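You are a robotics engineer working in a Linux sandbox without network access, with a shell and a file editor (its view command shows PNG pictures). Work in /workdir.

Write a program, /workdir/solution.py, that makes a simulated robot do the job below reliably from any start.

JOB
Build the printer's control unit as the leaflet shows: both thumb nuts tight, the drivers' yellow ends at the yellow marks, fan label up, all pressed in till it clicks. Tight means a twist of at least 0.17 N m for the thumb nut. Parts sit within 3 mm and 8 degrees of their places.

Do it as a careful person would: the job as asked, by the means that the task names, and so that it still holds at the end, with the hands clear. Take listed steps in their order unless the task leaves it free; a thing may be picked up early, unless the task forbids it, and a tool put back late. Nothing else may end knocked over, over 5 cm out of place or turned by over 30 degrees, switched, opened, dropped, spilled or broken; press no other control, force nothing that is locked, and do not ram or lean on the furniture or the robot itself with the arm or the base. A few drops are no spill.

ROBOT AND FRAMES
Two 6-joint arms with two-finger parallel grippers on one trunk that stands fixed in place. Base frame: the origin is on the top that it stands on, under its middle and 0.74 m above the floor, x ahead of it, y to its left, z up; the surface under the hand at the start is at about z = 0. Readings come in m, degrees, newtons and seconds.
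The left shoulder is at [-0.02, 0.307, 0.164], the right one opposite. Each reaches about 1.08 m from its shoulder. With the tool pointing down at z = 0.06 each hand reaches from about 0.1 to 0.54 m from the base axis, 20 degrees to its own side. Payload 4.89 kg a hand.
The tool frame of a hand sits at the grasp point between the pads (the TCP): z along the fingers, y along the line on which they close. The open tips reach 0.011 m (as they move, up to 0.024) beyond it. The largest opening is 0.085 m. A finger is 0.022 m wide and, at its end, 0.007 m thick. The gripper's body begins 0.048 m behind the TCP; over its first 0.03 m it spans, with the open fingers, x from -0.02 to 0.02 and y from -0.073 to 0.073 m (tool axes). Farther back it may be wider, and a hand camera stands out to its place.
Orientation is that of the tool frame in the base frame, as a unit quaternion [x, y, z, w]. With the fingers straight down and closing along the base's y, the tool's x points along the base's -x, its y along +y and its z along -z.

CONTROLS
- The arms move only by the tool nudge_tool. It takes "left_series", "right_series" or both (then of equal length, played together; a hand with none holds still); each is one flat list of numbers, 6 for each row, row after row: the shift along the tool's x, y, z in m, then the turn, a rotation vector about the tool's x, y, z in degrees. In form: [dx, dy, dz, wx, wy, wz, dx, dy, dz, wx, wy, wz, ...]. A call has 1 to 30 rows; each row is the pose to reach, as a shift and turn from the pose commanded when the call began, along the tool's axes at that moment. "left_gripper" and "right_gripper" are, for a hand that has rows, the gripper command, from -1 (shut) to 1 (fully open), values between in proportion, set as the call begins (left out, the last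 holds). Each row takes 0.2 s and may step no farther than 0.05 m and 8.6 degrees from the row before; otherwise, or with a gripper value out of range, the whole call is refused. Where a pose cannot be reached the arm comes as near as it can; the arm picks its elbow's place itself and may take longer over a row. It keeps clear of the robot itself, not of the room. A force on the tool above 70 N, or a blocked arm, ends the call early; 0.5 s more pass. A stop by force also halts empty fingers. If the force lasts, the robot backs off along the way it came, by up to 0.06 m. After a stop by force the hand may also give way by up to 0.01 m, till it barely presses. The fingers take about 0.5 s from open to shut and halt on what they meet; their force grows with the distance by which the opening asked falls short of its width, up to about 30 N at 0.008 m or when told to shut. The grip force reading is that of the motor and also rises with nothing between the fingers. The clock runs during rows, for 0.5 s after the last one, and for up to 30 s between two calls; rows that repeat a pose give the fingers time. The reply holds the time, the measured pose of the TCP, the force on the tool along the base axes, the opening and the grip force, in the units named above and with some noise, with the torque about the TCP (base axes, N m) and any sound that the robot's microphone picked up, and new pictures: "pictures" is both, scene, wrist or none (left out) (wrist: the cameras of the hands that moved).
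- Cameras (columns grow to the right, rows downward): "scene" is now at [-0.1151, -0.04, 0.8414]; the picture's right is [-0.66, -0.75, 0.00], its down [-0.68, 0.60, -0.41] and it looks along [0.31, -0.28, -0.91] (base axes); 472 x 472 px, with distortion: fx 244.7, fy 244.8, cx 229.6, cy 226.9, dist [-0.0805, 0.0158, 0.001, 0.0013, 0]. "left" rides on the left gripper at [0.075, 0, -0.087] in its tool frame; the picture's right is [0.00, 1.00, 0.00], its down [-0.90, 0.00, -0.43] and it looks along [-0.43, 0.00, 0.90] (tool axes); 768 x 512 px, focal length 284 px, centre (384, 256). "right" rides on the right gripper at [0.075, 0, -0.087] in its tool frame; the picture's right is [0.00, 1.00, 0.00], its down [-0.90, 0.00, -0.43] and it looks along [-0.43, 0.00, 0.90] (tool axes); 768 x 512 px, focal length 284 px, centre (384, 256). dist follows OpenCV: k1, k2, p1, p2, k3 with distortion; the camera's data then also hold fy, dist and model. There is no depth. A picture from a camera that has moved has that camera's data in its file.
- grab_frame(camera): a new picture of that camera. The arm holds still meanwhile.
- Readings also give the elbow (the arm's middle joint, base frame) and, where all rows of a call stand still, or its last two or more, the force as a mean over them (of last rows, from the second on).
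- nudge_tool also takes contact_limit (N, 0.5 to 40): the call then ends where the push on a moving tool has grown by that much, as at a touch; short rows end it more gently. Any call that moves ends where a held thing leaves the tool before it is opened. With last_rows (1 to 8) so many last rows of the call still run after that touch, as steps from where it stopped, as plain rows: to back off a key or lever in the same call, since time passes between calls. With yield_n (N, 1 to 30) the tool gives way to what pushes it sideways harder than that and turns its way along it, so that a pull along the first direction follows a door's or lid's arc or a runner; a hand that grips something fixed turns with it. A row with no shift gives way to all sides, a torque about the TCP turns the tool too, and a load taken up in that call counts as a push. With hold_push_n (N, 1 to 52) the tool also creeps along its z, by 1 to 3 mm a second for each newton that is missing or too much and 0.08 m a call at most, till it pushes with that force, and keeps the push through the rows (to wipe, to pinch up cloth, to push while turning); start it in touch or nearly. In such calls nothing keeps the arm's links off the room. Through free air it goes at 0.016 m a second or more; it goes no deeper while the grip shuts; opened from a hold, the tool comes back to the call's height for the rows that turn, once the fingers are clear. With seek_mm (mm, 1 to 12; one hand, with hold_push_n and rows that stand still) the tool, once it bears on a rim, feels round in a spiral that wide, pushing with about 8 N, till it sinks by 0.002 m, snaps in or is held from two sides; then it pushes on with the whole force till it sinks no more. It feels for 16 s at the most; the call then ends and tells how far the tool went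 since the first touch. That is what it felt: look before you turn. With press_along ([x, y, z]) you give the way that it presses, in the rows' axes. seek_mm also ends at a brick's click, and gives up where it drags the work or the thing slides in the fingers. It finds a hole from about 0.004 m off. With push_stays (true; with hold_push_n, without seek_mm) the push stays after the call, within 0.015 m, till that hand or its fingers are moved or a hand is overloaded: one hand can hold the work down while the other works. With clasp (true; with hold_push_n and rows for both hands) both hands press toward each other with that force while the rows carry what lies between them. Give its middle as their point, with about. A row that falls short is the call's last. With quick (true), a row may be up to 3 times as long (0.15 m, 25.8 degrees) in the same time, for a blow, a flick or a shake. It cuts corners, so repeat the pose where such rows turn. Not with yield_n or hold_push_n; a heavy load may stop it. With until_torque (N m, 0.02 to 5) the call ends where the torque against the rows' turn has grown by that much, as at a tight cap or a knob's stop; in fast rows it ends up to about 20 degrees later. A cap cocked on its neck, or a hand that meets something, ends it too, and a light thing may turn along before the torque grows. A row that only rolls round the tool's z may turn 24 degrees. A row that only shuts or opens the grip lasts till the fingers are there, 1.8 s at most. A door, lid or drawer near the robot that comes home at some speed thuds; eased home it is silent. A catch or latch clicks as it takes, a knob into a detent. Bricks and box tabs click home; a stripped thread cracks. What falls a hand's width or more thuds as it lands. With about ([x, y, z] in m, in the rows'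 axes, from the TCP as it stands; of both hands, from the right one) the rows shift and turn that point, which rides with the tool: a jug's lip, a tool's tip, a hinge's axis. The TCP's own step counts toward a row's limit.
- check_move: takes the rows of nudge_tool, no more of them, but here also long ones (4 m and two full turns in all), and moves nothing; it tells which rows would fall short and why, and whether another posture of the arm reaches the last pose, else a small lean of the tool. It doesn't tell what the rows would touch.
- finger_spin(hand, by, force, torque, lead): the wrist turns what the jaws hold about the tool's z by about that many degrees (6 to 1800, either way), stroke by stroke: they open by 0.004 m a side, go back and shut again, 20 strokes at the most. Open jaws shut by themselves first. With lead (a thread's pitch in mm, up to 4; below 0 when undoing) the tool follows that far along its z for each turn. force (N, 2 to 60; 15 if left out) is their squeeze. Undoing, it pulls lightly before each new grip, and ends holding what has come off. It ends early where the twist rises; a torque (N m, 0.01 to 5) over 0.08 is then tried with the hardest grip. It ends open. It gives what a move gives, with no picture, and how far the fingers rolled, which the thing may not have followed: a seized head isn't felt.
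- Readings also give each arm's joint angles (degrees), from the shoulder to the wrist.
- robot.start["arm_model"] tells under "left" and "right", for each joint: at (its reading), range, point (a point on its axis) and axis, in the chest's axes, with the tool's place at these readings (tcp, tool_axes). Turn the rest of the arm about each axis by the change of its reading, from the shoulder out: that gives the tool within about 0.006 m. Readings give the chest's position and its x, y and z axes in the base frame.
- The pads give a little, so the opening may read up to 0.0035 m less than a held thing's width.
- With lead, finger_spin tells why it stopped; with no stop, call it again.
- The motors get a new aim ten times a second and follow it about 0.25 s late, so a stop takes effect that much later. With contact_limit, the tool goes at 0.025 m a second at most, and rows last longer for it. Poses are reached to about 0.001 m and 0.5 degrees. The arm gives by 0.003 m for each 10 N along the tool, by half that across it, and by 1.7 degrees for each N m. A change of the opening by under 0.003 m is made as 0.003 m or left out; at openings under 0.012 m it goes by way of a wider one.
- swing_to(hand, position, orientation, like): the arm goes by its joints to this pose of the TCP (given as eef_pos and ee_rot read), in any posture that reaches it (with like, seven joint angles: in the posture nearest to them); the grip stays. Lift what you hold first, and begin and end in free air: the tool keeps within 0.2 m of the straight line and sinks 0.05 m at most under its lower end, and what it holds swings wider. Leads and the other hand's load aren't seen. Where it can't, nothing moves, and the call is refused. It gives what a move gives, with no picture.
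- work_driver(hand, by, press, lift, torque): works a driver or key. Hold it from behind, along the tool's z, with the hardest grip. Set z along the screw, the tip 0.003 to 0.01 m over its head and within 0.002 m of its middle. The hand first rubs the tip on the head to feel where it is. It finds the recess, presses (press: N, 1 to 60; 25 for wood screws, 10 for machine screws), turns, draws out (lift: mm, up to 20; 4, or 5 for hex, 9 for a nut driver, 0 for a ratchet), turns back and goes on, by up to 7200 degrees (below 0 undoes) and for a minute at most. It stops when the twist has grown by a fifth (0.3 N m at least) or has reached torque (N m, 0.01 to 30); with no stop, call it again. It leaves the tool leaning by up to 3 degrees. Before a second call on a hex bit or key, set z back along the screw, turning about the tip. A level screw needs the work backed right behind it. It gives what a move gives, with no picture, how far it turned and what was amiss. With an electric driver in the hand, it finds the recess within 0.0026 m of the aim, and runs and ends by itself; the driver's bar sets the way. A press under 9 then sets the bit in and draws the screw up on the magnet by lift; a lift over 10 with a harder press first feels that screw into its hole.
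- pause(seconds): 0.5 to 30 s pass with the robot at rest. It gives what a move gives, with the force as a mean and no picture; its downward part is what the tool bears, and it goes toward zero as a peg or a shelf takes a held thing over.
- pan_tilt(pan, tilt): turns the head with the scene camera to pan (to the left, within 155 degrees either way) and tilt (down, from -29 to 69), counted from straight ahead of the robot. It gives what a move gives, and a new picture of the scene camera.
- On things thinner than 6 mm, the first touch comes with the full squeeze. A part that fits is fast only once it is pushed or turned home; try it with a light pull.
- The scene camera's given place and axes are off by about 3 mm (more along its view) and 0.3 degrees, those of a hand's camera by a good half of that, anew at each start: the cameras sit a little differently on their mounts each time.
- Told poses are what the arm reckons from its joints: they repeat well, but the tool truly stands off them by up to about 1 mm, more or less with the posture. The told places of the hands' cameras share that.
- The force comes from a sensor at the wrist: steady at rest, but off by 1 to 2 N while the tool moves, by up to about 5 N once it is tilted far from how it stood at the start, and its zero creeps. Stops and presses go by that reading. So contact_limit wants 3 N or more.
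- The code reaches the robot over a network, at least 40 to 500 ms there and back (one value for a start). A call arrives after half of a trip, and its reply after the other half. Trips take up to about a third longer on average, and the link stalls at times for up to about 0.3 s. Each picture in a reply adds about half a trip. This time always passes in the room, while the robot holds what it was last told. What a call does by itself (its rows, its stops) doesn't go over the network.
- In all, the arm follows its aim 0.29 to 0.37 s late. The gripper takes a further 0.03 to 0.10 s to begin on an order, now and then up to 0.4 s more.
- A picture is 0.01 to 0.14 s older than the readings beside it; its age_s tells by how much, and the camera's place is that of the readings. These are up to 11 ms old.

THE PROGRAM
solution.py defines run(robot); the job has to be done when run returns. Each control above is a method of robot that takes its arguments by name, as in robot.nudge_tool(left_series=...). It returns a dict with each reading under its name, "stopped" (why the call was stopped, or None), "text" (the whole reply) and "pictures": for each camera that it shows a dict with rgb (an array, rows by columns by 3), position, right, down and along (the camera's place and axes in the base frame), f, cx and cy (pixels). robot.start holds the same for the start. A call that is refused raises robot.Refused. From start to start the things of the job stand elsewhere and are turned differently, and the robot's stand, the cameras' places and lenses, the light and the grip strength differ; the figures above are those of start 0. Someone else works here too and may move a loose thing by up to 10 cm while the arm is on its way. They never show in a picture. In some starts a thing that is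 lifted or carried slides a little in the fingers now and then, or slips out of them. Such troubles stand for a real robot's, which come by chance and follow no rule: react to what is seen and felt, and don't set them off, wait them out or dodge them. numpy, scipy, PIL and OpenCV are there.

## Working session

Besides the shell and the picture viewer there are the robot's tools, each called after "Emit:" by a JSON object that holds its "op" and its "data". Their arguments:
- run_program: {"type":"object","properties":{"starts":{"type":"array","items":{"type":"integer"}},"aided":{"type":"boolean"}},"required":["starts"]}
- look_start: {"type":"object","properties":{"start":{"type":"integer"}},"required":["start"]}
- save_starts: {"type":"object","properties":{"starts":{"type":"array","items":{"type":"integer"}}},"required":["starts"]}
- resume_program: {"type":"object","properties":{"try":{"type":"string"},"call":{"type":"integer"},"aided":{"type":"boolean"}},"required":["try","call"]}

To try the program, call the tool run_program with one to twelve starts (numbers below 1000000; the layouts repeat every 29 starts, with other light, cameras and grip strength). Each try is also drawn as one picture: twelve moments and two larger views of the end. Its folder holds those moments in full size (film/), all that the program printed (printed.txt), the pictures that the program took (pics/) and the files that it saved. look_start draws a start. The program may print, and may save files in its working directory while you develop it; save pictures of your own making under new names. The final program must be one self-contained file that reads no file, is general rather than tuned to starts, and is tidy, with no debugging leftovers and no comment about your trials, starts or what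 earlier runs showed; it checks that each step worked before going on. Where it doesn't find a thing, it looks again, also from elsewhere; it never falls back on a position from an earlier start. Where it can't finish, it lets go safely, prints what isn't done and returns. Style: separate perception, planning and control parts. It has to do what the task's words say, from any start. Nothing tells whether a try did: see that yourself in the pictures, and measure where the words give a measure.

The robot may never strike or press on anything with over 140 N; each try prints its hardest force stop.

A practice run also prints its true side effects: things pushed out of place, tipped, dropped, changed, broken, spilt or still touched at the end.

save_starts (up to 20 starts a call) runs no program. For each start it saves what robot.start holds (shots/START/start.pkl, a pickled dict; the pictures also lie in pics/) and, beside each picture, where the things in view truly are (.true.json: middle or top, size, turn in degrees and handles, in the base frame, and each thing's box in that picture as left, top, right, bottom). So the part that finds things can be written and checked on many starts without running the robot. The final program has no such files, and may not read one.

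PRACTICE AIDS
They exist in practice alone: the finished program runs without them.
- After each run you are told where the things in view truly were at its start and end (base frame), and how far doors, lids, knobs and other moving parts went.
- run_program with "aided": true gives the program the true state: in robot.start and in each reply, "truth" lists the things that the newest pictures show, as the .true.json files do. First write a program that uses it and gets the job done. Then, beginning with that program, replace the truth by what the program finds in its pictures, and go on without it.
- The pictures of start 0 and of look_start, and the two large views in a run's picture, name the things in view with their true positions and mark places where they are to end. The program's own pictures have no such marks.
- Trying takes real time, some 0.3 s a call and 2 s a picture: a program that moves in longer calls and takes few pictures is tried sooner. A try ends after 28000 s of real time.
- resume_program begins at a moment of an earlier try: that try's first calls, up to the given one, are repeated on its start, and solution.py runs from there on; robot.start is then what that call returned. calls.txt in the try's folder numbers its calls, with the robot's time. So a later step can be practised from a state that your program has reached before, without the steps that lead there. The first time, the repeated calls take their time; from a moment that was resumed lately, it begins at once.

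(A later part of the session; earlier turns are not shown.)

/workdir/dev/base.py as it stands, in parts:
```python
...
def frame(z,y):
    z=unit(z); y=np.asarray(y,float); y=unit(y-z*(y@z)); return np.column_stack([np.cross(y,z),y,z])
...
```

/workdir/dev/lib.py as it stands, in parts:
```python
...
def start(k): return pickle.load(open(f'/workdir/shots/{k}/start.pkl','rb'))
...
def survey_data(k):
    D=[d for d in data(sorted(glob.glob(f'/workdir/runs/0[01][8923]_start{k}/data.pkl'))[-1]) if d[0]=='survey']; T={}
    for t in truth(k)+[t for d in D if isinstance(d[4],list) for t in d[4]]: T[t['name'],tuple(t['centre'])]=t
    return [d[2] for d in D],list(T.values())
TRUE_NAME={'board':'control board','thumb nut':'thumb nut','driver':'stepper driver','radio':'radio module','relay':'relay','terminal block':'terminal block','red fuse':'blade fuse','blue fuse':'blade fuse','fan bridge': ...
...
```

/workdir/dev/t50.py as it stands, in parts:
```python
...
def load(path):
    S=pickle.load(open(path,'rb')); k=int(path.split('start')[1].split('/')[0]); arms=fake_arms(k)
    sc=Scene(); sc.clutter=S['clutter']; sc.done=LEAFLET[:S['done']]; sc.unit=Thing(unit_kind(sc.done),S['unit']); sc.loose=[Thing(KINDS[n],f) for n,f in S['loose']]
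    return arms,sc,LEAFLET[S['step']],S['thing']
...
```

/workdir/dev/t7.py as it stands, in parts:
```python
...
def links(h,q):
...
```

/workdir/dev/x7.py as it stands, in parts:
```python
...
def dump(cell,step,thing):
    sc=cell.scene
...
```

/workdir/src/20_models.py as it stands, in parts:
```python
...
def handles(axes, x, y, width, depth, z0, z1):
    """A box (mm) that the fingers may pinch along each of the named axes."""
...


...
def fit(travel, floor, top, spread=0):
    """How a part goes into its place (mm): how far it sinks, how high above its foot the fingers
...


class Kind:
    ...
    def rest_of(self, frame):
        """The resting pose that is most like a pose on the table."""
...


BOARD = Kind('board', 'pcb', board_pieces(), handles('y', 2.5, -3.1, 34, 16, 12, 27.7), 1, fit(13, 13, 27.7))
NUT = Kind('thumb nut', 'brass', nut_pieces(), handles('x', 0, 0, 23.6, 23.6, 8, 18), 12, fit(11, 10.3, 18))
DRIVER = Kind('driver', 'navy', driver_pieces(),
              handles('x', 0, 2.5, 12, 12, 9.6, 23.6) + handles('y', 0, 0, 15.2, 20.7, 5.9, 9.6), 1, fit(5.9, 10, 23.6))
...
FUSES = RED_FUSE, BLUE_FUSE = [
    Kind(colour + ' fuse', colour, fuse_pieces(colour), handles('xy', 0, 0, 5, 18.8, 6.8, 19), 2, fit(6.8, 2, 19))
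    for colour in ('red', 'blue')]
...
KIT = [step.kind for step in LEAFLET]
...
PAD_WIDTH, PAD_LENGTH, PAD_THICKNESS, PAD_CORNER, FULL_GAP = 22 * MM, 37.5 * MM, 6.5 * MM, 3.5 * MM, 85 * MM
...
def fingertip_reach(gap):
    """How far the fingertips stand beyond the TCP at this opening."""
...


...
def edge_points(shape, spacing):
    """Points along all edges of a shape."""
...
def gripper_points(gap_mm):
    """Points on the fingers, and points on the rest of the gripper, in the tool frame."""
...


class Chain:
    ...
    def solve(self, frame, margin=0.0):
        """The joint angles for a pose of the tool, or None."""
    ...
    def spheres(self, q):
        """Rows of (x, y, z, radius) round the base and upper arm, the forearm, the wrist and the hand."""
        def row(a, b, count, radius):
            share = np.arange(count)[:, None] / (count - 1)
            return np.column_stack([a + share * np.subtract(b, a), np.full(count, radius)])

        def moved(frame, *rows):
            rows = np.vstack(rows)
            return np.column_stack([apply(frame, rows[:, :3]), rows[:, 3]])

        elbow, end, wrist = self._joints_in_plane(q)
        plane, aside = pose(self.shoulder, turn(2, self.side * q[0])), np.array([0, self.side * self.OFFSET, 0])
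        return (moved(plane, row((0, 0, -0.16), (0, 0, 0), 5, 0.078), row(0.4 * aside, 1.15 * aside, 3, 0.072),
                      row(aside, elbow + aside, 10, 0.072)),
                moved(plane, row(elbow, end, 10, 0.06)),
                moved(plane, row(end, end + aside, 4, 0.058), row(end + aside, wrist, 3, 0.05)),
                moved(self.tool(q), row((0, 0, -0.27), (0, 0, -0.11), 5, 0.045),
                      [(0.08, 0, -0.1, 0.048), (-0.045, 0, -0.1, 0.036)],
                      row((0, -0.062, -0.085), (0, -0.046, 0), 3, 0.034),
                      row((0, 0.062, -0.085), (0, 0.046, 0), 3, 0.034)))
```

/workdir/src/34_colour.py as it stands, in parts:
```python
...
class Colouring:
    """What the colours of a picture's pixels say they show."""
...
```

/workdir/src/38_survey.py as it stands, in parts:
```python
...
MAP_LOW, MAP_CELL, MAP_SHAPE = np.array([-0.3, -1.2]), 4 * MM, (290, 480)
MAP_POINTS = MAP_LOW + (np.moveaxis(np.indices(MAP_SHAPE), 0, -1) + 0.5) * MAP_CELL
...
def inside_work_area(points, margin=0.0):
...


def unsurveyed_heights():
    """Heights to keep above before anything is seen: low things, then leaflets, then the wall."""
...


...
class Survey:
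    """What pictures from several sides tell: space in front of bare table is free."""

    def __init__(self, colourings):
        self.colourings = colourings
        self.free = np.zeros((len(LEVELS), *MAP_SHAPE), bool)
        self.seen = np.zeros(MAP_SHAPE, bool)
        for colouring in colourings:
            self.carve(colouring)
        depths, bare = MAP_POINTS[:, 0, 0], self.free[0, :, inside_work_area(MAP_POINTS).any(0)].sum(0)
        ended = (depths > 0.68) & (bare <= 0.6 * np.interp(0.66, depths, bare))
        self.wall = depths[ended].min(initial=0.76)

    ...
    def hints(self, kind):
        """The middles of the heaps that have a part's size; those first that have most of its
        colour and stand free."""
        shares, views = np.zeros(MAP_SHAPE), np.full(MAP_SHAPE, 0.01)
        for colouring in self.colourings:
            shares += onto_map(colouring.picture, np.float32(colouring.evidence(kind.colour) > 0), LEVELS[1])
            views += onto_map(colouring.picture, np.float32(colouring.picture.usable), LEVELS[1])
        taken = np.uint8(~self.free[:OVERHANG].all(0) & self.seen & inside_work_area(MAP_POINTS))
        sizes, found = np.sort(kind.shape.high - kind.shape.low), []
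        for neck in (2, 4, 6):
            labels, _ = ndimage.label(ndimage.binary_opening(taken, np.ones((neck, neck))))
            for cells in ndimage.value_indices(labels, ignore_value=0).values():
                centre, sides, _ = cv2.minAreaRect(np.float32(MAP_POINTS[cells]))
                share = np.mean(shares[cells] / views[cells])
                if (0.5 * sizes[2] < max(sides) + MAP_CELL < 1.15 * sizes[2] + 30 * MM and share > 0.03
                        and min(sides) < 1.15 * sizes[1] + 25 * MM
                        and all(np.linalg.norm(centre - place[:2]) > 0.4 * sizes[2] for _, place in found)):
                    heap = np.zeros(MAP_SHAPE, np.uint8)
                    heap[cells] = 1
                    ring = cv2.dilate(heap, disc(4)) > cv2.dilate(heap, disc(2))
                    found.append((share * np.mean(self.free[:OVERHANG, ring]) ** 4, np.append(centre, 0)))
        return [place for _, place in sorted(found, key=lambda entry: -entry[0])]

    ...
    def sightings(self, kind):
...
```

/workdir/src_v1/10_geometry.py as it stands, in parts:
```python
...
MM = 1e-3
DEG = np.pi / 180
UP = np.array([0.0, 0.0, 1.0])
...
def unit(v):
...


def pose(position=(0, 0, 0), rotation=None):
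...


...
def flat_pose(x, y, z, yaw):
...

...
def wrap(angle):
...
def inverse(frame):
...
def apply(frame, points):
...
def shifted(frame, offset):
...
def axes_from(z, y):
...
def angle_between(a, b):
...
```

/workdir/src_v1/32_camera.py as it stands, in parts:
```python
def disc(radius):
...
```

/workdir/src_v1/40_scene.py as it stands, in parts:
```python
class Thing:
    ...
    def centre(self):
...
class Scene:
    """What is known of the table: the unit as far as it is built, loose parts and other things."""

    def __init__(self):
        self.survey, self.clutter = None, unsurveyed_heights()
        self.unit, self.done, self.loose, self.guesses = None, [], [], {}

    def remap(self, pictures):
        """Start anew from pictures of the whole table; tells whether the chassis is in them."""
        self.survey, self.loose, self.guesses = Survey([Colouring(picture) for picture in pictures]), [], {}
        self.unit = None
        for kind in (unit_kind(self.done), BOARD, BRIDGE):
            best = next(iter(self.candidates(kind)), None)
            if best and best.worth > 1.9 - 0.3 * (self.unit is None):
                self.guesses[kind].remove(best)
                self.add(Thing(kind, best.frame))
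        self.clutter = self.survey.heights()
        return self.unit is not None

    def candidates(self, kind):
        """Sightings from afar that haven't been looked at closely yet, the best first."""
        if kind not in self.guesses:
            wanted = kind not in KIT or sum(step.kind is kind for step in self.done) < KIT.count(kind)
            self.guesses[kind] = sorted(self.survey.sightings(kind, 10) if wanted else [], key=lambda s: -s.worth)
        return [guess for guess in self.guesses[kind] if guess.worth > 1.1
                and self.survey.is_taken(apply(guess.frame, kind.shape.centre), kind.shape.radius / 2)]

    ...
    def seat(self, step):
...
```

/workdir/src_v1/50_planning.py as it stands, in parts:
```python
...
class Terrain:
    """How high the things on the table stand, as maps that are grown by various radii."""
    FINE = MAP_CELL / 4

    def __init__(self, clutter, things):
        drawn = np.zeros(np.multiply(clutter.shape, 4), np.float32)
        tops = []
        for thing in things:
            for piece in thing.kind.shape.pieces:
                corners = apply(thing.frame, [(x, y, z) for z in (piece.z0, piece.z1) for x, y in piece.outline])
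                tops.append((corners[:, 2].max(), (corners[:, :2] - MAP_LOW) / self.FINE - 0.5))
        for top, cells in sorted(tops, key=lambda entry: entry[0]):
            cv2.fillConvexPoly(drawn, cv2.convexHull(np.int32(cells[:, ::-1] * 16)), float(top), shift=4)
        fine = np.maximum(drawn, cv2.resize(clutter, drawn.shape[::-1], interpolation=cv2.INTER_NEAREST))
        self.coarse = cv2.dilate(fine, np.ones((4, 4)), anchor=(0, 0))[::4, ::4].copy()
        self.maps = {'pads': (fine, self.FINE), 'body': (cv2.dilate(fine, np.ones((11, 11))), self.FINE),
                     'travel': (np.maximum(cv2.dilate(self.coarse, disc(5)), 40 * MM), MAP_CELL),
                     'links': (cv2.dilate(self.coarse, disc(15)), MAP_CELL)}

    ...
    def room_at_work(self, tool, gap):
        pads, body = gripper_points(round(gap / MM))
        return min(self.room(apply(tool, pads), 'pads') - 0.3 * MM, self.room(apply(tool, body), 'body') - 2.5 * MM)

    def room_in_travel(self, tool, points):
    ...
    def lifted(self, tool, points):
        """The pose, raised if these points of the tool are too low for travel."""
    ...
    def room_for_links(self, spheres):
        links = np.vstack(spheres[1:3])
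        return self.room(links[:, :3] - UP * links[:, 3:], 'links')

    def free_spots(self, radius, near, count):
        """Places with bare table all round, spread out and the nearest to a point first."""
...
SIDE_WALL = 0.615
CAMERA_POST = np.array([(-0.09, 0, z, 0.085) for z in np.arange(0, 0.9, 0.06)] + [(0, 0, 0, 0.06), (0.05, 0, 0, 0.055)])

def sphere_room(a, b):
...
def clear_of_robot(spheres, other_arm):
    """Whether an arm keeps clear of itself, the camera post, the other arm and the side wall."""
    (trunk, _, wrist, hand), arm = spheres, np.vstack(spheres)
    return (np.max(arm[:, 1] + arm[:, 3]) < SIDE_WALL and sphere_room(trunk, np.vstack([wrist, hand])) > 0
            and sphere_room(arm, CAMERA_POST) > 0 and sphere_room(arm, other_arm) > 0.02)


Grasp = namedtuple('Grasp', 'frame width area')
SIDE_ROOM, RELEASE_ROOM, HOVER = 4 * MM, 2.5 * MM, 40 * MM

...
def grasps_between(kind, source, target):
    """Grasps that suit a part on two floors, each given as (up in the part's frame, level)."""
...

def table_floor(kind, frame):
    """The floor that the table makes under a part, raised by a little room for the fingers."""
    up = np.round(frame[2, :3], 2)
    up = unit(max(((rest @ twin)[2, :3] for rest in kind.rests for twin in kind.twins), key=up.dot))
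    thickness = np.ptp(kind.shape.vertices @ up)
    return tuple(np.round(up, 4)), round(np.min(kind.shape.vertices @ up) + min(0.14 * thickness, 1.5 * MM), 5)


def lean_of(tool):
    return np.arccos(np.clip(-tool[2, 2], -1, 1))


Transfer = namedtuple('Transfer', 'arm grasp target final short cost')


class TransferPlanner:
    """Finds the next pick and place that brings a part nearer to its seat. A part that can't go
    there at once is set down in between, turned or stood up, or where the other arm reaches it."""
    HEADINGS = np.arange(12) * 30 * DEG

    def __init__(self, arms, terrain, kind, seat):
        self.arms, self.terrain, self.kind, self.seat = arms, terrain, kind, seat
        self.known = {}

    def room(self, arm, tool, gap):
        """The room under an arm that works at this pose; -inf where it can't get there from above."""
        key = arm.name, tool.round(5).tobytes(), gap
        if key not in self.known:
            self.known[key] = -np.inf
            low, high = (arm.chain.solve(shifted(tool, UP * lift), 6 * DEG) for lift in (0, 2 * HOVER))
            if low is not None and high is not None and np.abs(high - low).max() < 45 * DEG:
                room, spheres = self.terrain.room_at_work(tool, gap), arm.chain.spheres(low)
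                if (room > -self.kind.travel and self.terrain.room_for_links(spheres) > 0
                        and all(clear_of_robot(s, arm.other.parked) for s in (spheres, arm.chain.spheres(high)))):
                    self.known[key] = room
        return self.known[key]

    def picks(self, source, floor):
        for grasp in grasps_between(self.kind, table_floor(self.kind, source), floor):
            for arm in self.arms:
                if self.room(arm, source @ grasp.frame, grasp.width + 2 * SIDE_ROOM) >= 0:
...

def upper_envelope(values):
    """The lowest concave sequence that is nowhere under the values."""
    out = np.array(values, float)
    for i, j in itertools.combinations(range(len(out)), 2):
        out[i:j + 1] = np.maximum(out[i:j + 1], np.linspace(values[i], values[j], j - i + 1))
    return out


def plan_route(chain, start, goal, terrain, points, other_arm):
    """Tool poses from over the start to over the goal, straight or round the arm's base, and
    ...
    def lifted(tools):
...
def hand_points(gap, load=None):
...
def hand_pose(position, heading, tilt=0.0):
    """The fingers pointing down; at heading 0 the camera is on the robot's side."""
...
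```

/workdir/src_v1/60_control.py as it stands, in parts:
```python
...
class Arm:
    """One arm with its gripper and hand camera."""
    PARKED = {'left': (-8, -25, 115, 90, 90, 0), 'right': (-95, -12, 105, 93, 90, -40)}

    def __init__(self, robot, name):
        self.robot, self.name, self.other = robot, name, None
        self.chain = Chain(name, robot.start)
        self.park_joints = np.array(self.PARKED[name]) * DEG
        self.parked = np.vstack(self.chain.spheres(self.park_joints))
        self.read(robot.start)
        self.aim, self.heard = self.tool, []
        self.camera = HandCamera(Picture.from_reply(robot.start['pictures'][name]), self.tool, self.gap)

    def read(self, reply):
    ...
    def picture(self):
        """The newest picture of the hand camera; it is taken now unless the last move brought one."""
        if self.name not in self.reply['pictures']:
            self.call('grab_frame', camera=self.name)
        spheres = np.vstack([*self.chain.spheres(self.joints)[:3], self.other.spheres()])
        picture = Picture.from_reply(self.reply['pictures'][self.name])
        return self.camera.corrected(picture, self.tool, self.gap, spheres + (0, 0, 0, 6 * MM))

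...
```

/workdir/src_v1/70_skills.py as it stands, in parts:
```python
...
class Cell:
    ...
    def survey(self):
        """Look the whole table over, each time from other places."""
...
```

```bash
cd /workdir && python - <<'EOF'
def sub(path,old,new,count=1):
    s=open(path).read(); assert s.count(old)>=1,(path,old); open(path,'w').write(s.replace(old,new,count))
p='src/50_planning.py'
sub(p,'''        self.maps = {'pads': (fine, self.FINE), 'body': (cv2.dilate(fine, np.ones((11, 11))), self.FINE),
''','''        self.maps = {'fingers': (cv2.dilate(fine, disc(1)), self.FINE), 'body': (cv2.dilate(fine, disc(4)), self.FINE),
                     'parts': (cv2.dilate(self.coarse, disc(4)), MAP_CELL),
''')
sub(p,'''        pads, body = gripper_points(round(gap / MM))
        return min(self.room(apply(tool, pads), 'pads') - 0.3 * MM, self.room(apply(tool, body), 'body') - 2.5 * MM)
''','''        fingers, body = (apply(tool, points) for points in gripper_points(round(gap / MM)))
        return min(self.room(fingers, 'fingers') - 0.3 * MM, self.room(body, 'body') - 2.5 * MM)

    def has_room_for(self, points):
        """Whether a part with these points would lie on bare table."""
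        return inside_work_area(points).all() and self.room(points * (1, 1, 0), 'parts') > -1 * MM
''')
sub(p,'''np.arange(0, 0.9, 0.06)] + [(0, 0, 0, 0.06), (0.05, 0, 0, 0.055)])''','''np.arange(0, 0.9, 0.06)])''')
s=open(p).read(); a=s.index('def table_floor('); b=s.index('def upper_envelope(')
s=s[:a]+'''def table_floor(kind, frame):
    """The floor that the table makes under a part, raised by a little room for the fingers."""
    up = kind.rest_of(frame)[2, :3]
    heights = kind.shape.vertices @ up
    return tuple(np.round(up, 4)), round(heights.min() + min(0.14 * np.ptp(heights), 1.5 * MM), 5)


def lean_of(tool):
    return np.arccos(np.clip(-tool[2, 2], -1, 1))


def backed_off(tool, kind):
    """The pose from which open fingers slide onto a part."""
    return tool @ pose((0, 0, -np.clip(kind.shape.radius, 30 * MM, 75 * MM)))


def lookout(tool, terrain):
    """A pose behind a grasp from which the hand camera looks down on the part."""
    if tool[2, 0] < 0:
        tool = pose(tool[:3, 3], axes_from(-UP, tool[:3, 1]))
    return terrain.lifted(tool @ pose((0, 0, -40 * MM)), hand_points(FULL_GAP))


def allowed_shortfall(kind):
    """How far above its seat a part may be let go, to be pressed home from the top."""
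    return 0 if kind in (BOARD, NUT) else kind.fit.travel - 3.5 * MM


Transfer = namedtuple('Transfer', 'arm grasp target final cost')


class TransferPlanner:
    """Finds the next pick and place that brings a part nearer to its seat. A part that can't go
    there at once is set down in between: turned, stood up, or where the other arm reaches it."""
    HEADINGS = np.arange(12) * 30 * DEG

    def __init__(self, arms, scene, thing, seat):
        self.arms, self.thing, self.kind, self.seat = arms, thing, thing.kind, seat
        self.terrain, self.whole_terrain = scene.terrain(without=thing), scene.terrain()
        self.outline, self.known = edge_points(self.kind.shape, 12 * MM), {}
        radius = min(self.kind.shape.radius, 55 * MM) + 15 * MM
        self.spots = self.terrain.free_spots(radius, (2 * thing.centre[:2] + seat[:2, 3]) / 3, 12)

    def room(self, arm, tool, gap):
        """The room under an arm that works at this pose; -inf where it can't get there from above."""
        key = arm.name, tool.round(5).tobytes(), gap
        if key not in self.known:
            self.known[key] = -np.inf
            low, high = (arm.chain.solve(shifted(tool, UP * lift), 6 * DEG) for lift in (0, 70 * MM))
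            if low is not None and high is not None and np.abs(high - low).max() < 45 * DEG:
                room, spheres = self.terrain.room_at_work(tool, gap), arm.chain.spheres(low)
                if (room > -self.kind.fit.travel and self.terrain.room_for_links(spheres) > 0
                        and all(clear_of_robot(s, arm.other.parked) for s in (spheres, arm.chain.spheres(high)))):
                    self.known[key] = room
        return self.known[key]

    def picks(self, source, floor):
        for grasp in grasps_between(self.kind, table_floor(self.kind, source), floor):
            for arm in self.arms:
                if self.room(arm, source @ grasp.frame, grasp.width + 2 * SIDE_ROOM) >= 0:
                    yield arm, grasp

    def strain(self, grasp, *places):
        """A cost for small contact areas and for leaning."""
        return 25 * MM ** 2 / grasp.area + 0.4 * max(lean_of(place @ grasp.frame) for place in places)

    def into_seat(self, source):
        """Transfers into the seat, with the camera looking down on it. Only fuses can't stand first."""
        found = []
        if source[2, 2] > 0.99 or self.kind in FUSES:
            for (arm, grasp), twin in itertools.product(self.picks(source, ((0, 0, 1), self.kind.fit.floor)),
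                                                        self.kind.twins):
                tool = self.seat @ twin @ grasp.frame
                if tool[2, 0] < -0.01 or (self.kind is NUT and lean_of(tool) > 2 * DEG):
                    continue
                short = max(-self.room(arm, tool, grasp.width + 2 * RELEASE_ROOM), 0)
                if short <= allowed_shortfall(self.kind):
                    cost = self.strain(grasp, source, self.seat) + lean_of(tool) + 0.3 * (short > 0) + 50 * short
                    found.append(Transfer(arm, grasp, self.seat @ twin, True, cost))
        return sorted(found, key=lambda transfer: transfer.cost)

    def via_table(self, source, spots, stops):
        """Transfers to the table from which the seat takes at most `stops` more set-downs."""
        options = [(self.strain(grasp, source, rest @ twin), arm, grasp, rest @ twin)
                   for rest in self.kind.firm_rests for twin in self.kind.twins[:4]
                   if stops or rest[2, 2] > 0.99 or self.kind in FUSES
                   for arm, grasp in self.picks(source, table_floor(self.kind, rest @ twin))]
        for spot in spots:
            found = []
            for (cost, arm, grasp, rest), heading in itertools.product(options, self.HEADINGS):
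                target = flat_pose(*spot, 0, heading) @ rest
                if (self.room(arm, target @ grasp.frame, grasp.width + 2 * SIDE_ROOM) >= 0
                        and self.terrain.has_room_for(apply(target, self.outline))):
                    cost += self.cost_to_go(target, stops) + 0.1 * angle_between(source, target)
                    found.append(Transfer(arm, grasp, target, False, cost))
            yield from sorted((t for t in found if np.isfinite(t.cost)), key=lambda transfer: transfer.cost)[:8]

    def cost_to_go(self, source, stops):
        key = source.round(4).tobytes(), stops
        if key not in self.known:
            nearby = sorted(self.spots, key=lambda spot: np.linalg.norm(spot - source[:2, 3]))[:1]
            onward = self.via_table(source, nearby, stops - 1) if stops else iter(self.into_seat(source))
            self.known[key] = getattr(next(onward, None), 'cost', np.inf)
        return self.known[key]

    def is_passable(self, transfer):
        """Whether the arm has a way for each leg of a transfer."""
        arm, grasp, terrain = transfer.arm, transfer.grasp, self.whole_terrain
        pick, place = self.thing.frame @ grasp.frame, transfer.target @ grasp.frame
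        view, empty = lookout(pick, terrain), hand_points(FULL_GAP)
        legs = ((backed_off(place, self.kind), arm.park_pose, empty), (arm.aim, view, empty),
                (view, backed_off(pick, self.kind), hand_points(grasp.width + 2 * SIDE_ROOM)),
                (pick, place, hand_points(grasp.width, apply(inverse(grasp.frame), self.outline))))
        return all(plan_route(arm.chain, start, goal, terrain, points, arm.other.parked) for start, goal, points in legs)

    def next_transfer(self, shunned=()):
        """The transfer that needs the fewest set-downs, other than by a shunned (arm, grasp); or None."""
        source = self.thing.frame
        transfers = itertools.chain(self.into_seat(source), *(self.via_table(source, self.spots, n) for n in (0, 1)))
        return next((transfer for transfer in transfers
                     if not any(transfer.arm is arm and transfer.grasp is grasp for arm, grasp in shunned)
                     and self.is_passable(transfer)), None)


'''+s[b:]
s=s.replace("SIDE_ROOM, RELEASE_ROOM, HOVER = 4 * MM, 2.5 * MM, 40 * MM","SIDE_ROOM, RELEASE_ROOM = 4 * MM, 2.5 * MM")
open(p,'w').write(s)
sub('src/60_control.py','''        self.parked = np.vstack(self.chain.spheres(self.park_joints))
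''','''        self.park_pose, self.parked = self.chain.tool(self.park_joints), np.vstack(self.chain.spheres(self.park_joints))
''')
sub('src/40_scene.py','self.survey.sightings(kind, 10)','self.survey.sightings(kind)')
EOF
cat > dev/t44.py <<'EOF'
exec(open('/workdir/dev/lib.py').read())
for k in map(int,sys.argv[1:]):
    P,T=survey_data(k); t0=time.time(); sc=Scene(); ok=sc.remap(P); t1=time.time()-t0; out=[]; things=[(t.kind.name,t.frame) for t in sc.loose]
    free0=sc.survey.free.copy(); allc={}
    for kind in dict.fromkeys(KIT):
        if any(t.kind is kind for t in sc.loose): continue
        C=sc.candidates(kind); s=''; n=0; allc[kind.name]=[(c.frame,c.likeness,c.agreement,c.bareness) for c in C]
        for c in C:
            ctr=apply(c.frame,kind.shape.centre); near=min(T,key=lambda t:np.linalg.norm(ctr[:2]-t['centre'][:2])); d=np.linalg.norm(ctr[:2]-near['centre'][:2])
            good=near['name']==TRUE_NAME[kind.name] and d<0.012
            if n<KIT.count(kind) and (good or (d>0.03 and c.worth>1.95)): n+=1; things.append((kind.name,c.frame)); s+=f'U{c.worth:.1f} ' if not good else '' if 'F' not in s else f'T{c.worth:.1f} '
            elif n<KIT.count(kind): s+=f'F{c.worth:.1f}({near["name"] if d<0.03 else np.round(ctr[:2],2)}) '
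        if s or n<KIT.count(kind): out.append(f'{kind.name} {n}/{KIT.count(kind)} {s}')
    print(k,len(P),ok,len(sc.loose),f'{time.time()-t0:.0f}s',' ; '.join(out),flush=True)
    pickle.dump(dict(unit=sc.unit.frame,things=things,free=np.packbits(free0),seen=sc.survey.seen,wall=sc.survey.wall,truth=T,cands=allc),open(f'/workdir/dev/cache/{k}.pkl','wb'))
EOF
cp -r dev/cache dev/cache_old; (OMP_NUM_THREADS=1 nohup python dev/t44.py $(seq 0 28) > dev/t44.out 2>&1 &) 
cat > dev/t53.py <<'EOF'
__name__='x'; exec(open('/workdir/dev/t50.py').read())
for path in sorted(glob.glob('/workdir/runs/011_start*/state*.pkl')):
    arms,sc,step,f=load(path); th=Thing(step.kind,f); sc.loose.append(th); out=[]
    for i in range(4):
        t=time.time(); tr=TransferPlanner(arms,sc,th,sc.seat(step)).next_transfer()
        if tr is None: out.append(f'NONE {time.time()-t:.0f}s'); break
        out.append(f'{tr.arm.name[0]} w{tr.grasp.width*1e3:.0f} {lean_of(th.frame@tr.grasp.frame)/DEG:.0f}>{lean_of(tr.target@tr.grasp.frame)/DEG:.0f} {time.time()-t:.0f}s')
        if tr.final: break
        th.frame=tr.target
    print(path[14:],step.kind.name,' | '.join(out),flush=True)
EOF
OMP_NUM_THREADS=1 timeout 550 python dev/t53.py
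```

```text
011_start0/state107.pkl driver r w21 41>56 1s | r w12 0>0 0s
011_start0/state27.pkl thumb nut NONE 80s
011_start0/state349.pkl terminal block r w19 0>0 1s | r w19 41>49 0s | r w19 20>20 0s
011_start0/state363.pkl blue fuse NONE 0s
011_start0/state47.pkl driver NONE 0s
011_start1/state124.pkl driver NONE 0s
011_start1/state160.pkl driver NONE 0s
011_start1/state179.pkl driver NONE 0s
011_start1/state326.pkl terminal block r w19 41>49 1s | l w13 0>0 0s
011_start2/state145.pkl driver r w21 41>56 0s | r w12 0>0 0s
011_start2/state29.pkl thumb nut NONE 80s
011_start3/state30.pkl thumb nut NONE 7s
011_start3/state34.pkl thumb nut NONE 5s
011_start4/state12.pkl board l w16 0>0 4s | r w16 35>35 0s
011_start7/state12.pkl board NONE 0s
```

```bash
cd /workdir && cat > dev/t54.py <<'EOF'
__name__='x'; exec(open('/workdir/dev/t50.py').read())
def why(T,a,tool,gap):
    low,high=(a.chain.solve(shifted(tool,UP*l),6*DEG) for l in (0,0.07))
    if low is None or high is None: return 'ik'
    sp=a.chain.spheres(low); pads,body=gripper_points(round(gap/MM)); f,b=T.room(apply(tool,pads),'fingers'),T.room(apply(tool,body),'body')
    return f'f{f*1e3:.1f}' if f<0.0003 else f'b{b*1e3:.1f}' if b<0.0025 else 'links' if T.room_for_links(sp)<0 else 'robot' if not clear_of_robot(sp,a.other.parked) else 'OK'
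if len(sys.argv)>1 and sys.argv[1]=='go':
  arms,sc,step,f=load('/workdir/runs/011_start0/state27.pkl'); T=sc.terrain(); print(sc.seat(step)[:3,3],len(sc.done))
  gs=grasps_between(NUT,table_floor(NUT,f),((0,0,1),NUT.fit.floor)); print(len(gs),[ (g.frame[:3,3]*1e3).round(1) for g in gs[:1]])
  print([why(T,arms[1],sc.seat(step)@tw@gs[0].frame,gs[0].width+0.005) for tw in NUT.twins])
  for path in ('0/state363','0/state47','1/state124','7/state12'):
    arms,sc,step,f=load(f'/workdir/runs/011_start{path}.pkl'); T=sc.terrain(); kind=step.kind; print(path,kind.name,f[:3,3])
    for g in grasps_between(kind,table_floor(kind,f),table_floor(kind,f)):
        tool=f@g.frame; print('  ',round(g.width*1e3),round(lean_of(tool)/DEG),tool[:3,2].round(1),tool[:3,0].round(1),[why(T,a,tool,g.width+0.008) for a in arms])
EOF
OMP_NUM_THREADS=1 python dev/t54.py go; cat dev/t44.out
```

```text
[ 0.269 -0.359  0.016] 1
60 [array([ 0. ,  0.4, 34.7])]
['ik', 'ik', 'ik', 'ik', 'ik', 'ik', 'ik', 'ik', 'ik', 'ik', 'ik', 'ik']
0/state363 blue fuse [ 0.628 -0.128  0.002]
   19 0 [-0. -0. -1.] [-0.1 -1.   0. ] ['b-107.9', 'b-107.9']
   19 0 [-0. -0. -1.] [ 0.1  1.  -0. ] ['b-105.9', 'b-105.9']
   19 20 [-0.  -0.3 -0.9] [-0.1 -0.9  0.3] ['links', 'links']
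   19 20 [-0.  -0.3 -0.9] [ 0.1  0.9 -0.3] ['links', 'links']
   19 20 [ 0.   0.3 -0.9] [-0.1 -0.9 -0.3] ['b-168.0', 'b-168.0']
   19 20 [ 0.   0.3 -0.9] [0.1 0.9 0.3] ['b-168.0', 'b-168.0']
   19 35 [-0.1 -0.6 -0.8] [-0.1 -0.8  0.6] ['links', 'links']
   19 35 [-0.1 -0.6 -0.8] [ 0.1  0.8 -0.6] ['links', 'links']
   19 35 [ 0.1  0.6 -0.8] [-0.1 -0.8 -0.6] ['ik', 'b-222.2']
   19 35 [ 0.1  0.6 -0.8] [0.1 0.8 0.6] ['ik', 'b-222.2']
0/state47 driver [ 0.397 -0.717  0.009]
   21 0 [ 0.  0. -1.] [-0.3 -0.9 -0. ] ['ik', 'b-7.5']
   21 0 [ 0.  0. -1.] [0.3 0.9 0. ] ['ik', 'b-7.5']
   21 20 [-0.1 -0.3 -0.9] [-0.3 -0.9  0.3] ['ik', 'b-12.3']
   21 20 [-0.1 -0.3 -0.9] [ 0.3  0.9 -0.3] ['ik', 'b-12.3']
   21 20 [ 0.1  0.3 -0.9] [-0.3 -0.9 -0.3] ['ik', 'b-0.2']
   21 20 [ 0.1  0.3 -0.9] [0.3 0.9 0.3] ['ik', 'b-0.2']
   21 35 [-0.2 -0.5 -0.8] [-0.3 -0.8  0.6] ['ik', 'b-18.8']
   21 35 [-0.2 -0.5 -0.8] [ 0.3  0.8 -0.6] ['ik', 'b-18.8']
   21 35 [ 0.2  0.5 -0.8] [-0.3 -0.8 -0.6] ['ik', 'b2.1']
   21 35 [ 0.2  0.5 -0.8] [0.3 0.8 0.6] ['ik', 'b2.1']
1/state124 driver [ 0.183 -0.388  0.009]
   21 0 [-0.  0. -1.] [ 0.6 -0.8 -0. ] ['b-20.8', 'ik']
   21 0 [-0.  0. -1.] [-0.6  0.8  0. ] ['b-20.8', 'ik']
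   21 20 [ 0.2 -0.3 -0.9] [ 0.6 -0.8  0.3] ['b-29.8', 'ik']
   21 20 [ 0.2 -0.3 -0.9] [-0.6  0.8 -0.3] ['b-29.8', 'ik']
   21 20 [-0.2  0.3 -0.9] [ 0.6 -0.8 -0.3] ['ik', 'ik']
   21 20 [-0.2  0.3 -0.9] [-0.6  0.8  0.3] ['ik', 'ik']
   21 35 [ 0.3 -0.5 -0.8] [ 0.5 -0.7  0.6] ['b-38.5', 'ik']
   21 35 [ 0.3 -0.5 -0.8] [-0.5  0.7 -0.6] ['b-38.5', 'ik']
   21 35 [-0.3  0.5 -0.8] [ 0.5 -0.7 -0.6] ['ik', 'ik']
   21 35 [-0.3  0.5 -0.8] [-0.5  0.7  0.6] ['ik', 'robot']
7/state12 board [ 0.053  0.194 -0.   ]
   16 0 [-0.  0. -1.] [-0.7 -0.7  0. ] ['ik', 'robot']
   16 0 [-0.  0. -1.] [ 0.7  0.7 -0. ] ['ik', 'robot']
   16 20 [-0.3 -0.2 -0.9] [-0.7 -0.6  0.3] ['ik', 'robot']
   16 20 [-0.3 -0.2 -0.9] [ 0.7  0.6 -0.3] ['ik', 'robot']
   16 20 [ 0.3  0.2 -0.9] [-0.7 -0.6 -0.3] ['robot', 'robot']
   16 20 [ 0.3  0.2 -0.9] [0.7 0.6 0.3] ['OK', 'robot']
   16 35 [-0.4 -0.4 -0.8] [-0.6 -0.6  0.6] ['ik', 'robot']
   16 35 [-0.4 -0.4 -0.8] [ 0.6  0.6 -0.6] ['ik', 'robot']
   16 35 [ 0.4  0.4 -0.8] [-0.6 -0.6 -0.6] ['robot', 'robot']
   16 35 [ 0.4  0.4 -0.8] [0.6 0.6 0.6] ['robot', 'robot']
0 9 True 2 95s driver 5/5 U2.1  ; fan 1/1 U2.3 
1 9 True 2 90s driver 1/5 F1.9([ 0.31 -0.43]) F1.9([ 0.19 -0.4 ]) F1.8([ 0.09 -0.31]) F1.7([ 0.14 -0.32]) F1.2(blade fuse) 
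```

```bash
cd /workdir && cat > dev/t55.py <<'EOF'
exec(open('/workdir/dev/t54.py').read())
arms,sc,step,f=load('/workdir/runs/011_start0/state27.pkl'); T=sc.terrain(); print([a.chain.shoulder for a in arms],arms[1].chain.limits.T/DEG)
gs=grasps_between(NUT,table_floor(NUT,f),((0,0,1),NUT.fit.floor))
a=arms[0]
print([why(T,a,sc.seat(step)@tw@gs[0].frame,gs[0].width+0.005) for tw in NUT.twins])
for tw in NUT.twins[:3]:
  q=a.chain.solve(sc.seat(step)@tw@gs[0].frame); sp=a.chain.spheres(q); print(q/DEG,[round(sphere_room(s,a.other.parked),3) for s in sp],[round(sphere_room(s,CAMERA_POST),3) for s in sp])
  A=np.vstack(sp); B=a.other.parked; D=np.linalg.norm(A[:,None,:3]-B[:,:3],axis=2)-A[:,3:]-B[:,3]; i,j=np.unravel_index(D.argmin(),D.shape); print(i,A[i],j,B[j])
for a in arms: print(a.park_pose[:3,3],a.park_joints/DEG)
print(start(0)['arm_model']['right'])
EOF
OMP_NUM_THREADS=1 python dev/t55.py; cat dev/t44.out
```

```text
[array([0.06 , 0.42 , 0.164]), array([ 0.06 , -0.42 ,  0.164])] [[-170.  -95.    2.  -66. -170. -175.]
 [ 170.  112.  164.  273.  170.  175.]]
['robot', 'robot', 'robot', 'robot', 'robot', 'robot', 'robot', 'robot', 'robot', 'robot', 'ik', 'robot']
[  65.342   50.836   60.005  110.681   89.843 -115.065] [np.float64(0.291), np.float64(0.111), np.float64(-0.036), np.float64(-0.042)] [np.float64(0.021), np.float64(0.167), np.float64(0.273), np.float64(0.348)]
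45 [ 0.269 -0.421  0.135  0.034] 7 [ 0.213 -0.433  0.164  0.072]
[ 65.34   50.806  60.063 110.708  89.843 -85.068] [np.float64(0.291), np.float64(0.111), np.float64(-0.036), np.float64(-0.051)] [np.float64(0.021), np.float64(0.167), np.float64(0.273), np.float64(0.33)]
41 [ 0.23  -0.381  0.151  0.036] 7 [ 0.213 -0.433  0.164  0.072]
[ 65.345  50.779  60.113 110.732  89.843 -55.063] [np.float64(0.291), np.float64(0.111), np.float64(-0.036), np.float64(-0.057)] [np.float64(0.021), np.float64(0.167), np.float64(0.273), np.float64(0.329)]
41 [ 0.247 -0.397  0.151  0.036] 7 [ 0.213 -0.433  0.164  0.072]
[0.388 0.331 0.307] [ -8. -25. 115.  90.  90.   0.]
[ 0.158 -0.833  0.317] [-95. -12. 105.  93.  90. -40.]
{'at': [-88.51, 3.16, 0.0, 99.66, 102.84, 89.95, -88.68], 'range': [[-170.0, 170.0], [-95.0, 112.0], [0.0, 0.0], [2.0, 164.0], [-66.0, 273.0], [-170.0, 170.0], [-175.0, 175.0]], 'point': [[0.06, -0.42, 0.0], [0.198, -0.4164, 0.0], [0.198, -0.4164, 0.0], [0.0676, -0.4432, 0.4244], [0.0775, -0.8253, 0.3374], [0.2045, -0.822, 0.3374], [0.2072, -0.922, 0.2374]], 'axis': [[0.0, 0.0, 1.0], [0.9997, 0.026, 0.0], [0.0, 0.0, 0.0], [0.9997, 0.026, 0.0], [-0.9997, -0.026, 0.0], [-0.026, 0.9997, -0.0003], [0.0009, -0.0003, -1.0]], 'slides': [False, False, False, False, False, False, False], 'tcp': [0.2073, -0.922, 0.0954], 'tool_axes': [[-1.0, -0.0029, -0.0009], [-0.0029, 1.0, -0.0003], [0.0009, -0.0003, -1.0]]}
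0 9 True 2 95s driver 5/5 U2.1  ; fan 1/1 U2.3 
1 9 True 2 90s driver 1/5 F1.9([ 0.31 -0.43]) F1.9([ 0.19 -0.4 ]) F1.8([ 0.09 -0.31]) F1.7([ 0.14 -0.32]) F1.2(blade fuse) 
2 8 True 1 78s fan 1/1 U2.4 
```

```bash
cd /workdir && python - <<'EOF'
def sub(path,old,new,count=1):
    s=open(path).read(); assert s.count(old)>=1,(path,old); open(path,'w').write(s.replace(old,new,count))
p='src/50_planning.py'; m='src/20_models.py'; c='src/60_control.py'
sub(m,"handles('y', 2.5, -3.1, 34, 16, 12, 27.7)","handles('yx', 2.5, -3.1, 34, 16, 12, 27.7)")
sub(m,'''row((0, 0, -0.16), (0, 0, 0), 5, 0.078), row(0.4 * aside, 1.15 * aside, 3, 0.072),
                      row(aside, elbow + aside, 10, 0.072)),''','''row((0, 0, -0.16), (0, 0, 0), 5, 0.064), row(0.4 * aside, 1.15 * aside, 3, 0.068),
                      row(aside, elbow + aside, 10, 0.068)),''')
sub(c,"spheres + (0, 0, 0, 6 * MM)","spheres + (0, 0, 0, 9 * MM)")
sub(c,"'right': (-95, -12, 105, 93, 90, -40)","'right': (-145, -10, 112, 102, 90, -60)")
sub(p,"sphere_room(arm, other_arm) > 0.02)","sphere_room(arm, other_arm) > 0)")
sub(p,"""                     'links': (cv2.dilate(self.coarse, disc(15)), MAP_CELL)}""","""                     'links': (np.max([cv2.dilate(self.coarse, disc(cells)) + np.float32(lift * MM)
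                                       for cells, lift in self.LINK_BALL], 0), MAP_CELL)}""")
sub(p,"    FINE = MAP_CELL / 4\n","    FINE, LINK_BALL = MAP_CELL / 4, ((6, 60), (10, 55), (13, 45), (15, 30))\n")
sub(p,'''        links = np.vstack(spheres[1:3])
        return self.room(links[:, :3] - UP * links[:, 3:], 'links')''','''        return self.room(np.vstack(spheres[1:3])[:, :3], 'links')''')
sub(p,"Grasp = namedtuple('Grasp', 'frame width area')","Grasp = namedtuple('Grasp', 'frame width area rough', defaults=[False])")
sub(p,'''def table_floor(''','''def rough_grasps(thing, terrain):
    """Pinches from all sides, as deep as the terrain allows, for a part whose handles are out of reach."""
    middle = apply(thing.frame, thing.kind.shape.mass_centre)
    points = apply(thing.frame, edge_points(thing.kind.shape, 2 * MM))
    found = []
    for heading, tilt in itertools.product(np.arange(24) * 15 * DEG, np.array([0, 18, -18, 35, -35]) * DEG):
        tool = hand_pose(middle, heading, tilt)
        across = apply(inverse(tool), points)[:, 1]
        width, reach = np.ptp(across), fingertip_reach(min(np.ptp(across), FULL_GAP))
        if width > FULL_GAP - 2 * SIDE_ROOM:
            continue
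        tool = tool @ pose((0, across.min() + width / 2, 5 * MM - reach))
        jaws = [(x, y, reach) for x in (-9 * MM, 0, 9 * MM) for y in np.linspace(-width / 2, width / 2, 12)]
        room = min(terrain.room_at_work(tool, width + 2 * SIDE_ROOM), terrain.room(apply(tool, jaws), 'fingers'))
        tool = shifted(tool, UP * max(1 * MM - room, 0))
        local = apply(inverse(tool), points)
        pinched = local[(np.abs(local[:, 0]) < PAD_WIDTH / 2) & (local[:, 2] < reach)]
        area = cv2.contourArea(cv2.convexHull(np.float32(pinched[:, ::2] / MM))) * MM ** 2 if len(pinched) > 2 else 0
        if area > 25 * MM ** 2:
            askew = 1 - np.abs(tool[:3, 1] @ thing.frame[:3, :3]).max()
            found.append((3 * askew + 60 * MM ** 2 / area + 0.3 * abs(tilt),
                          Grasp(inverse(thing.frame) @ tool, width, area, True)))
    return [grasp for _, grasp in sorted(found, key=lambda entry: entry[0])]


def table_floor(''')
s=open(p).read(); a=s.index('    def via_table(self'); b=s.index('    def is_passable(')
s=s[:a]+'''    def fits(self, arm, grasp, target):
        return (self.room(arm, target @ grasp.frame, grasp.width + 2 * SIDE_ROOM) >= 0
                and self.terrain.has_room_for(apply(target, self.outline)))

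    def via_table(self, source, spots, stops):
        """Transfers to the table from which the seat takes at most `stops` more set-downs."""
        rests = {table_floor(self.kind, rest @ twin): rest @ twin
                 for rest in self.kind.firm_rests for twin in self.kind.twins[::-1]
                 if stops or rest[2, 2] > 0.99 or self.kind in FUSES}
        options = [(self.strain(grasp, source, rest), arm, grasp, rest)
                   for floor, rest in rests.items() for arm, grasp in self.picks(source, floor)]
        for spot in spots:
            found = []
            for (strain, arm, grasp, rest), heading in itertools.product(options, self.HEADINGS):
                target = flat_pose(*spot, 0, heading) @ rest
                if self.fits(arm, grasp, target):
                    cost = strain + self.cost_to_go(target, stops) + 0.1 * angle_between(source, target)
                    found.append(Transfer(arm, grasp, target, False, cost))
            yield from sorted((t for t in found if np.isfinite(t.cost)), key=lambda transfer: transfer.cost)[:8]

    def cost_to_go(self, source, stops):
        key = source.round(4).tobytes(), stops
        if key not in self.known:
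            nearby = sorted(self.spots, key=lambda spot: np.linalg.norm(spot - source[:2, 3]))[:1]
            onward = self.via_table(source, nearby, stops - 1) if stops else iter(self.into_seat(source))
            self.known[key] = getattr(next(onward, None), 'cost', np.inf)
        return self.known[key]

    def into_the_open(self, source):
        """Transfers that only get a part out of a tight place, as it lies."""
        lowered = shifted(source, -apply(source, self.kind.shape.mass_centre) * (1, 1, 0))
        lowered[2, 3] -= apply(source, self.kind.shape.vertices)[:, 2].min() - 1 * MM
        for grasp, arm in itertools.product(rough_grasps(self.thing, self.terrain), self.arms):
            if self.room(arm, source @ grasp.frame, grasp.width + 2 * SIDE_ROOM) >= 0:
                targets = (flat_pose(*spot, 0, heading) @ lowered for spot in self.spots
                           for heading in sorted(wrap(self.HEADINGS), key=abs))
                for target in itertools.islice((t for t in targets if self.fits(arm, grasp, t)), 0, 9, 4):
                    yield Transfer(arm, grasp, target, False, 0)

'''+s[b:]
s=s.replace('''        transfers = itertools.chain(self.into_seat(source), *(self.via_table(source, self.spots, n) for n in (0, 1)))
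''','''        transfers = itertools.chain(self.into_seat(source), self.via_table(source, self.spots, 0),
                                    self.via_table(source, self.spots[:5], 1), self.into_the_open(source))
''')
open(p,'w').write(s)
EOF
OMP_NUM_THREADS=1 timeout 550 python dev/t53.py; cat dev/t44.out
```

```text
011_start0/state107.pkl driver r w21 41>56 1s | r w12 0>0 0s
011_start0/state27.pkl thumb nut l w24 0>0 1s
011_start0/state349.pkl terminal block r w19 0>0 1s | r w19 48>42 0s | r w19 20>20 0s
011_start0/state363.pkl blue fuse l w23 0>0 0s | l w19 0>0 1s | r w19 48>42 0s
011_start0/state47.pkl driver r w26 0>0 1s | r w21 41>56 0s | r w12 0>1 0s
011_start1/state124.pkl driver l w27 18>18 0s | r w21 62>35 1s | l w12 0>1 0s
011_start1/state160.pkl driver l w27 18>18 0s | l w21 0>0 7s | r w21 62>35 1s | l w12 0>0 0s
011_start1/state179.pkl driver l w27 18>18 0s | l w27 0>0 3s | l w27 0>0 3s | l w27 0>0 3s
011_start1/state326.pkl terminal block l w19 41>49 0s | l w13 0>0 0s
011_start2/state145.pkl driver r w21 41>56 0s | r w12 0>0 0s
011_start2/state29.pkl thumb nut r w24 0>0 2s | l w24 0>0 0s
011_start3/state30.pkl thumb nut l w24 41>49 2s | l w24 48>42 1s | l w24 0>0 0s
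011_start3/state34.pkl thumb nut l w23 0>0 1s | l w24 41>49 2s | l w24 48>42 1s | l w24 0>0 0s
011_start4/state12.pkl board l w16 0>0 2s
011_start7/state12.pkl board l w34 35>35 0s
0 9 True 2 95s driver 5/5 U2.1  ; fan 1/1 U2.3 
1 9 True 2 90s driver 1/5 F1.9([ 0.31 -0.43]) F1.9([ 0.19 -0.4 ]) F1.8([ 0.09 -0.31]) F1.7([ 0.14 -0.32]) F1.2(blade fuse) 
2 8 True 1 78s fan 1/1 U2.4 
3 9 True 2 77s driver 3/5 U2.0 F1.6([ 0.2  -0.43]) F1.4([ 0.19 -0.34]) F1.2(blade fuse)  ; terminal block 3/3 U2.1  ; red fuse 1/1 U2.3 
4 9 False 2 79s fan 1/1 U2.4 
Traceback (most recent call last):
  File "/workdir/dev/t44.py", line 15, in <module>
    pickle.dump(dict(unit=sc.unit.frame,things=things,free=np.packbits(free0),seen=sc.survey.seen,wall=sc.survey.wall,truth=T,cands=allc),open(f'/workdir/dev/cache/{k}.pkl','wb'))
                          ^^^^^^^^^^^^^
AttributeError: 'NoneType' object has no attribute 'frame'
```

```bash
cd /workdir && python - <<'EOF'
def sub(path,old,new,count=1):
    s=open(path).read(); assert s.count(old)>=1,(path,old); open(path,'w').write(s.replace(old,new,count))
v='src/38_survey.py'; p='src/50_planning.py'
sub(v,'''    def __init__(self, colourings):
        self.colourings = colourings
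''','''    def __init__(self, colourings, arm_bases):
        self.colourings, self.stock = colourings, inside_work_area(MAP_POINTS)
        for base in arm_bases:
            self.stock &= np.linalg.norm(MAP_POINTS - base[:2], axis=2) > 90 * MM
''')
sub(v,"self.seen & inside_work_area(MAP_POINTS))","self.seen & self.stock)")
s=open('src/40_scene.py').read()
s=s.replace('''    def __init__(self):
        self.survey, self.clutter = None, unsurveyed_heights()''','''    def __init__(self, arm_bases):
        self.arm_bases, self.survey, self.clutter = arm_bases, None, unsurveyed_heights()''').replace("Survey([Colouring(picture) for picture in pictures]), [], {}","Survey([Colouring(picture) for picture in pictures], self.arm_bases), [], {}")
open('src/40_scene.py','w').write(s)
s=open(p).read(); a=s.index('    def into_the_open(self'); b=s.index('    def is_passable(')
s=s[:a]+'''    def into_the_open(self, source):
        """Transfers that only get a part out of a tight place, as it lies."""
        def on_table(rotation):
            x, y, _ = rotation @ self.kind.shape.mass_centre
            return pose((-x, -y, -np.min(self.kind.shape.vertices @ rotation[2])), rotation)

        toppling = Rotation.align_vectors([UP], [source[:3, :3] @ self.kind.rest_of(source)[2, :3]])[0].as_matrix()
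        as_it_lies, at_rest = shifted(on_table(source[:3, :3]), UP * MM), on_table(toppling @ source[:3, :3])
        places = [flat_pose(*spot, 0, heading) for spot in self.spots for heading in sorted(wrap(self.HEADINGS), key=abs)]
        for grasp, arm in itertools.product(rough_grasps(self.thing, self.terrain), self.arms):
            if self.room(arm, source @ grasp.frame, grasp.width + 2 * SIDE_ROOM) >= 0:
                useful = (place for place in places if self.fits(arm, grasp, place @ as_it_lies)
                          and any(np.isfinite(self.cost_to_go(place @ at_rest, stops)) for stops in (0, 1, 2)))
                for place in itertools.islice(useful, 0, 7, 3):
                    yield Transfer(arm, grasp, place @ as_it_lies, False, 0)

'''+s[b:]
s=s.replace("for stops in (0, 1, 2)))","for stops in (0, 1)))")
open(p,'w').write(s)
for f in ('dev/t44.py','dev/t50.py'): sub(f,'Scene()','Scene(BASES)')
open('dev/lib.py','a').write("BASES=[np.array((0.06,0.42,0.164)),np.array((0.06,-0.42,0.164))]\n")
sub('dev/t44.py','c.worth>1.95','c.worth>(1.6 if kind is DRIVER else 1.95)')
EOF
(OMP_NUM_THREADS=1 nohup python dev/t44.py $(seq 4 28) 0 1 2 3 > dev/t44.out 2>&1 &) ; OMP_NUM_THREADS=1 timeout 550 python dev/t53.py | grep 'start1\|start3'
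```

```text
011_start1/state124.pkl driver l w27 18>18 1s | r w21 62>35 1s | l w12 0>1 0s
011_start1/state160.pkl driver l w27 18>18 1s | l w21 0>0 8s | r w21 62>35 1s | l w12 0>0 0s
011_start1/state179.pkl driver NONE 8s
011_start1/state326.pkl terminal block l w19 41>49 0s | l w13 0>0 0s
011_start3/state30.pkl thumb nut l w24 41>49 2s | l w24 48>42 1s | l w24 0>0 1s
011_start3/state34.pkl thumb nut NONE 28s
```

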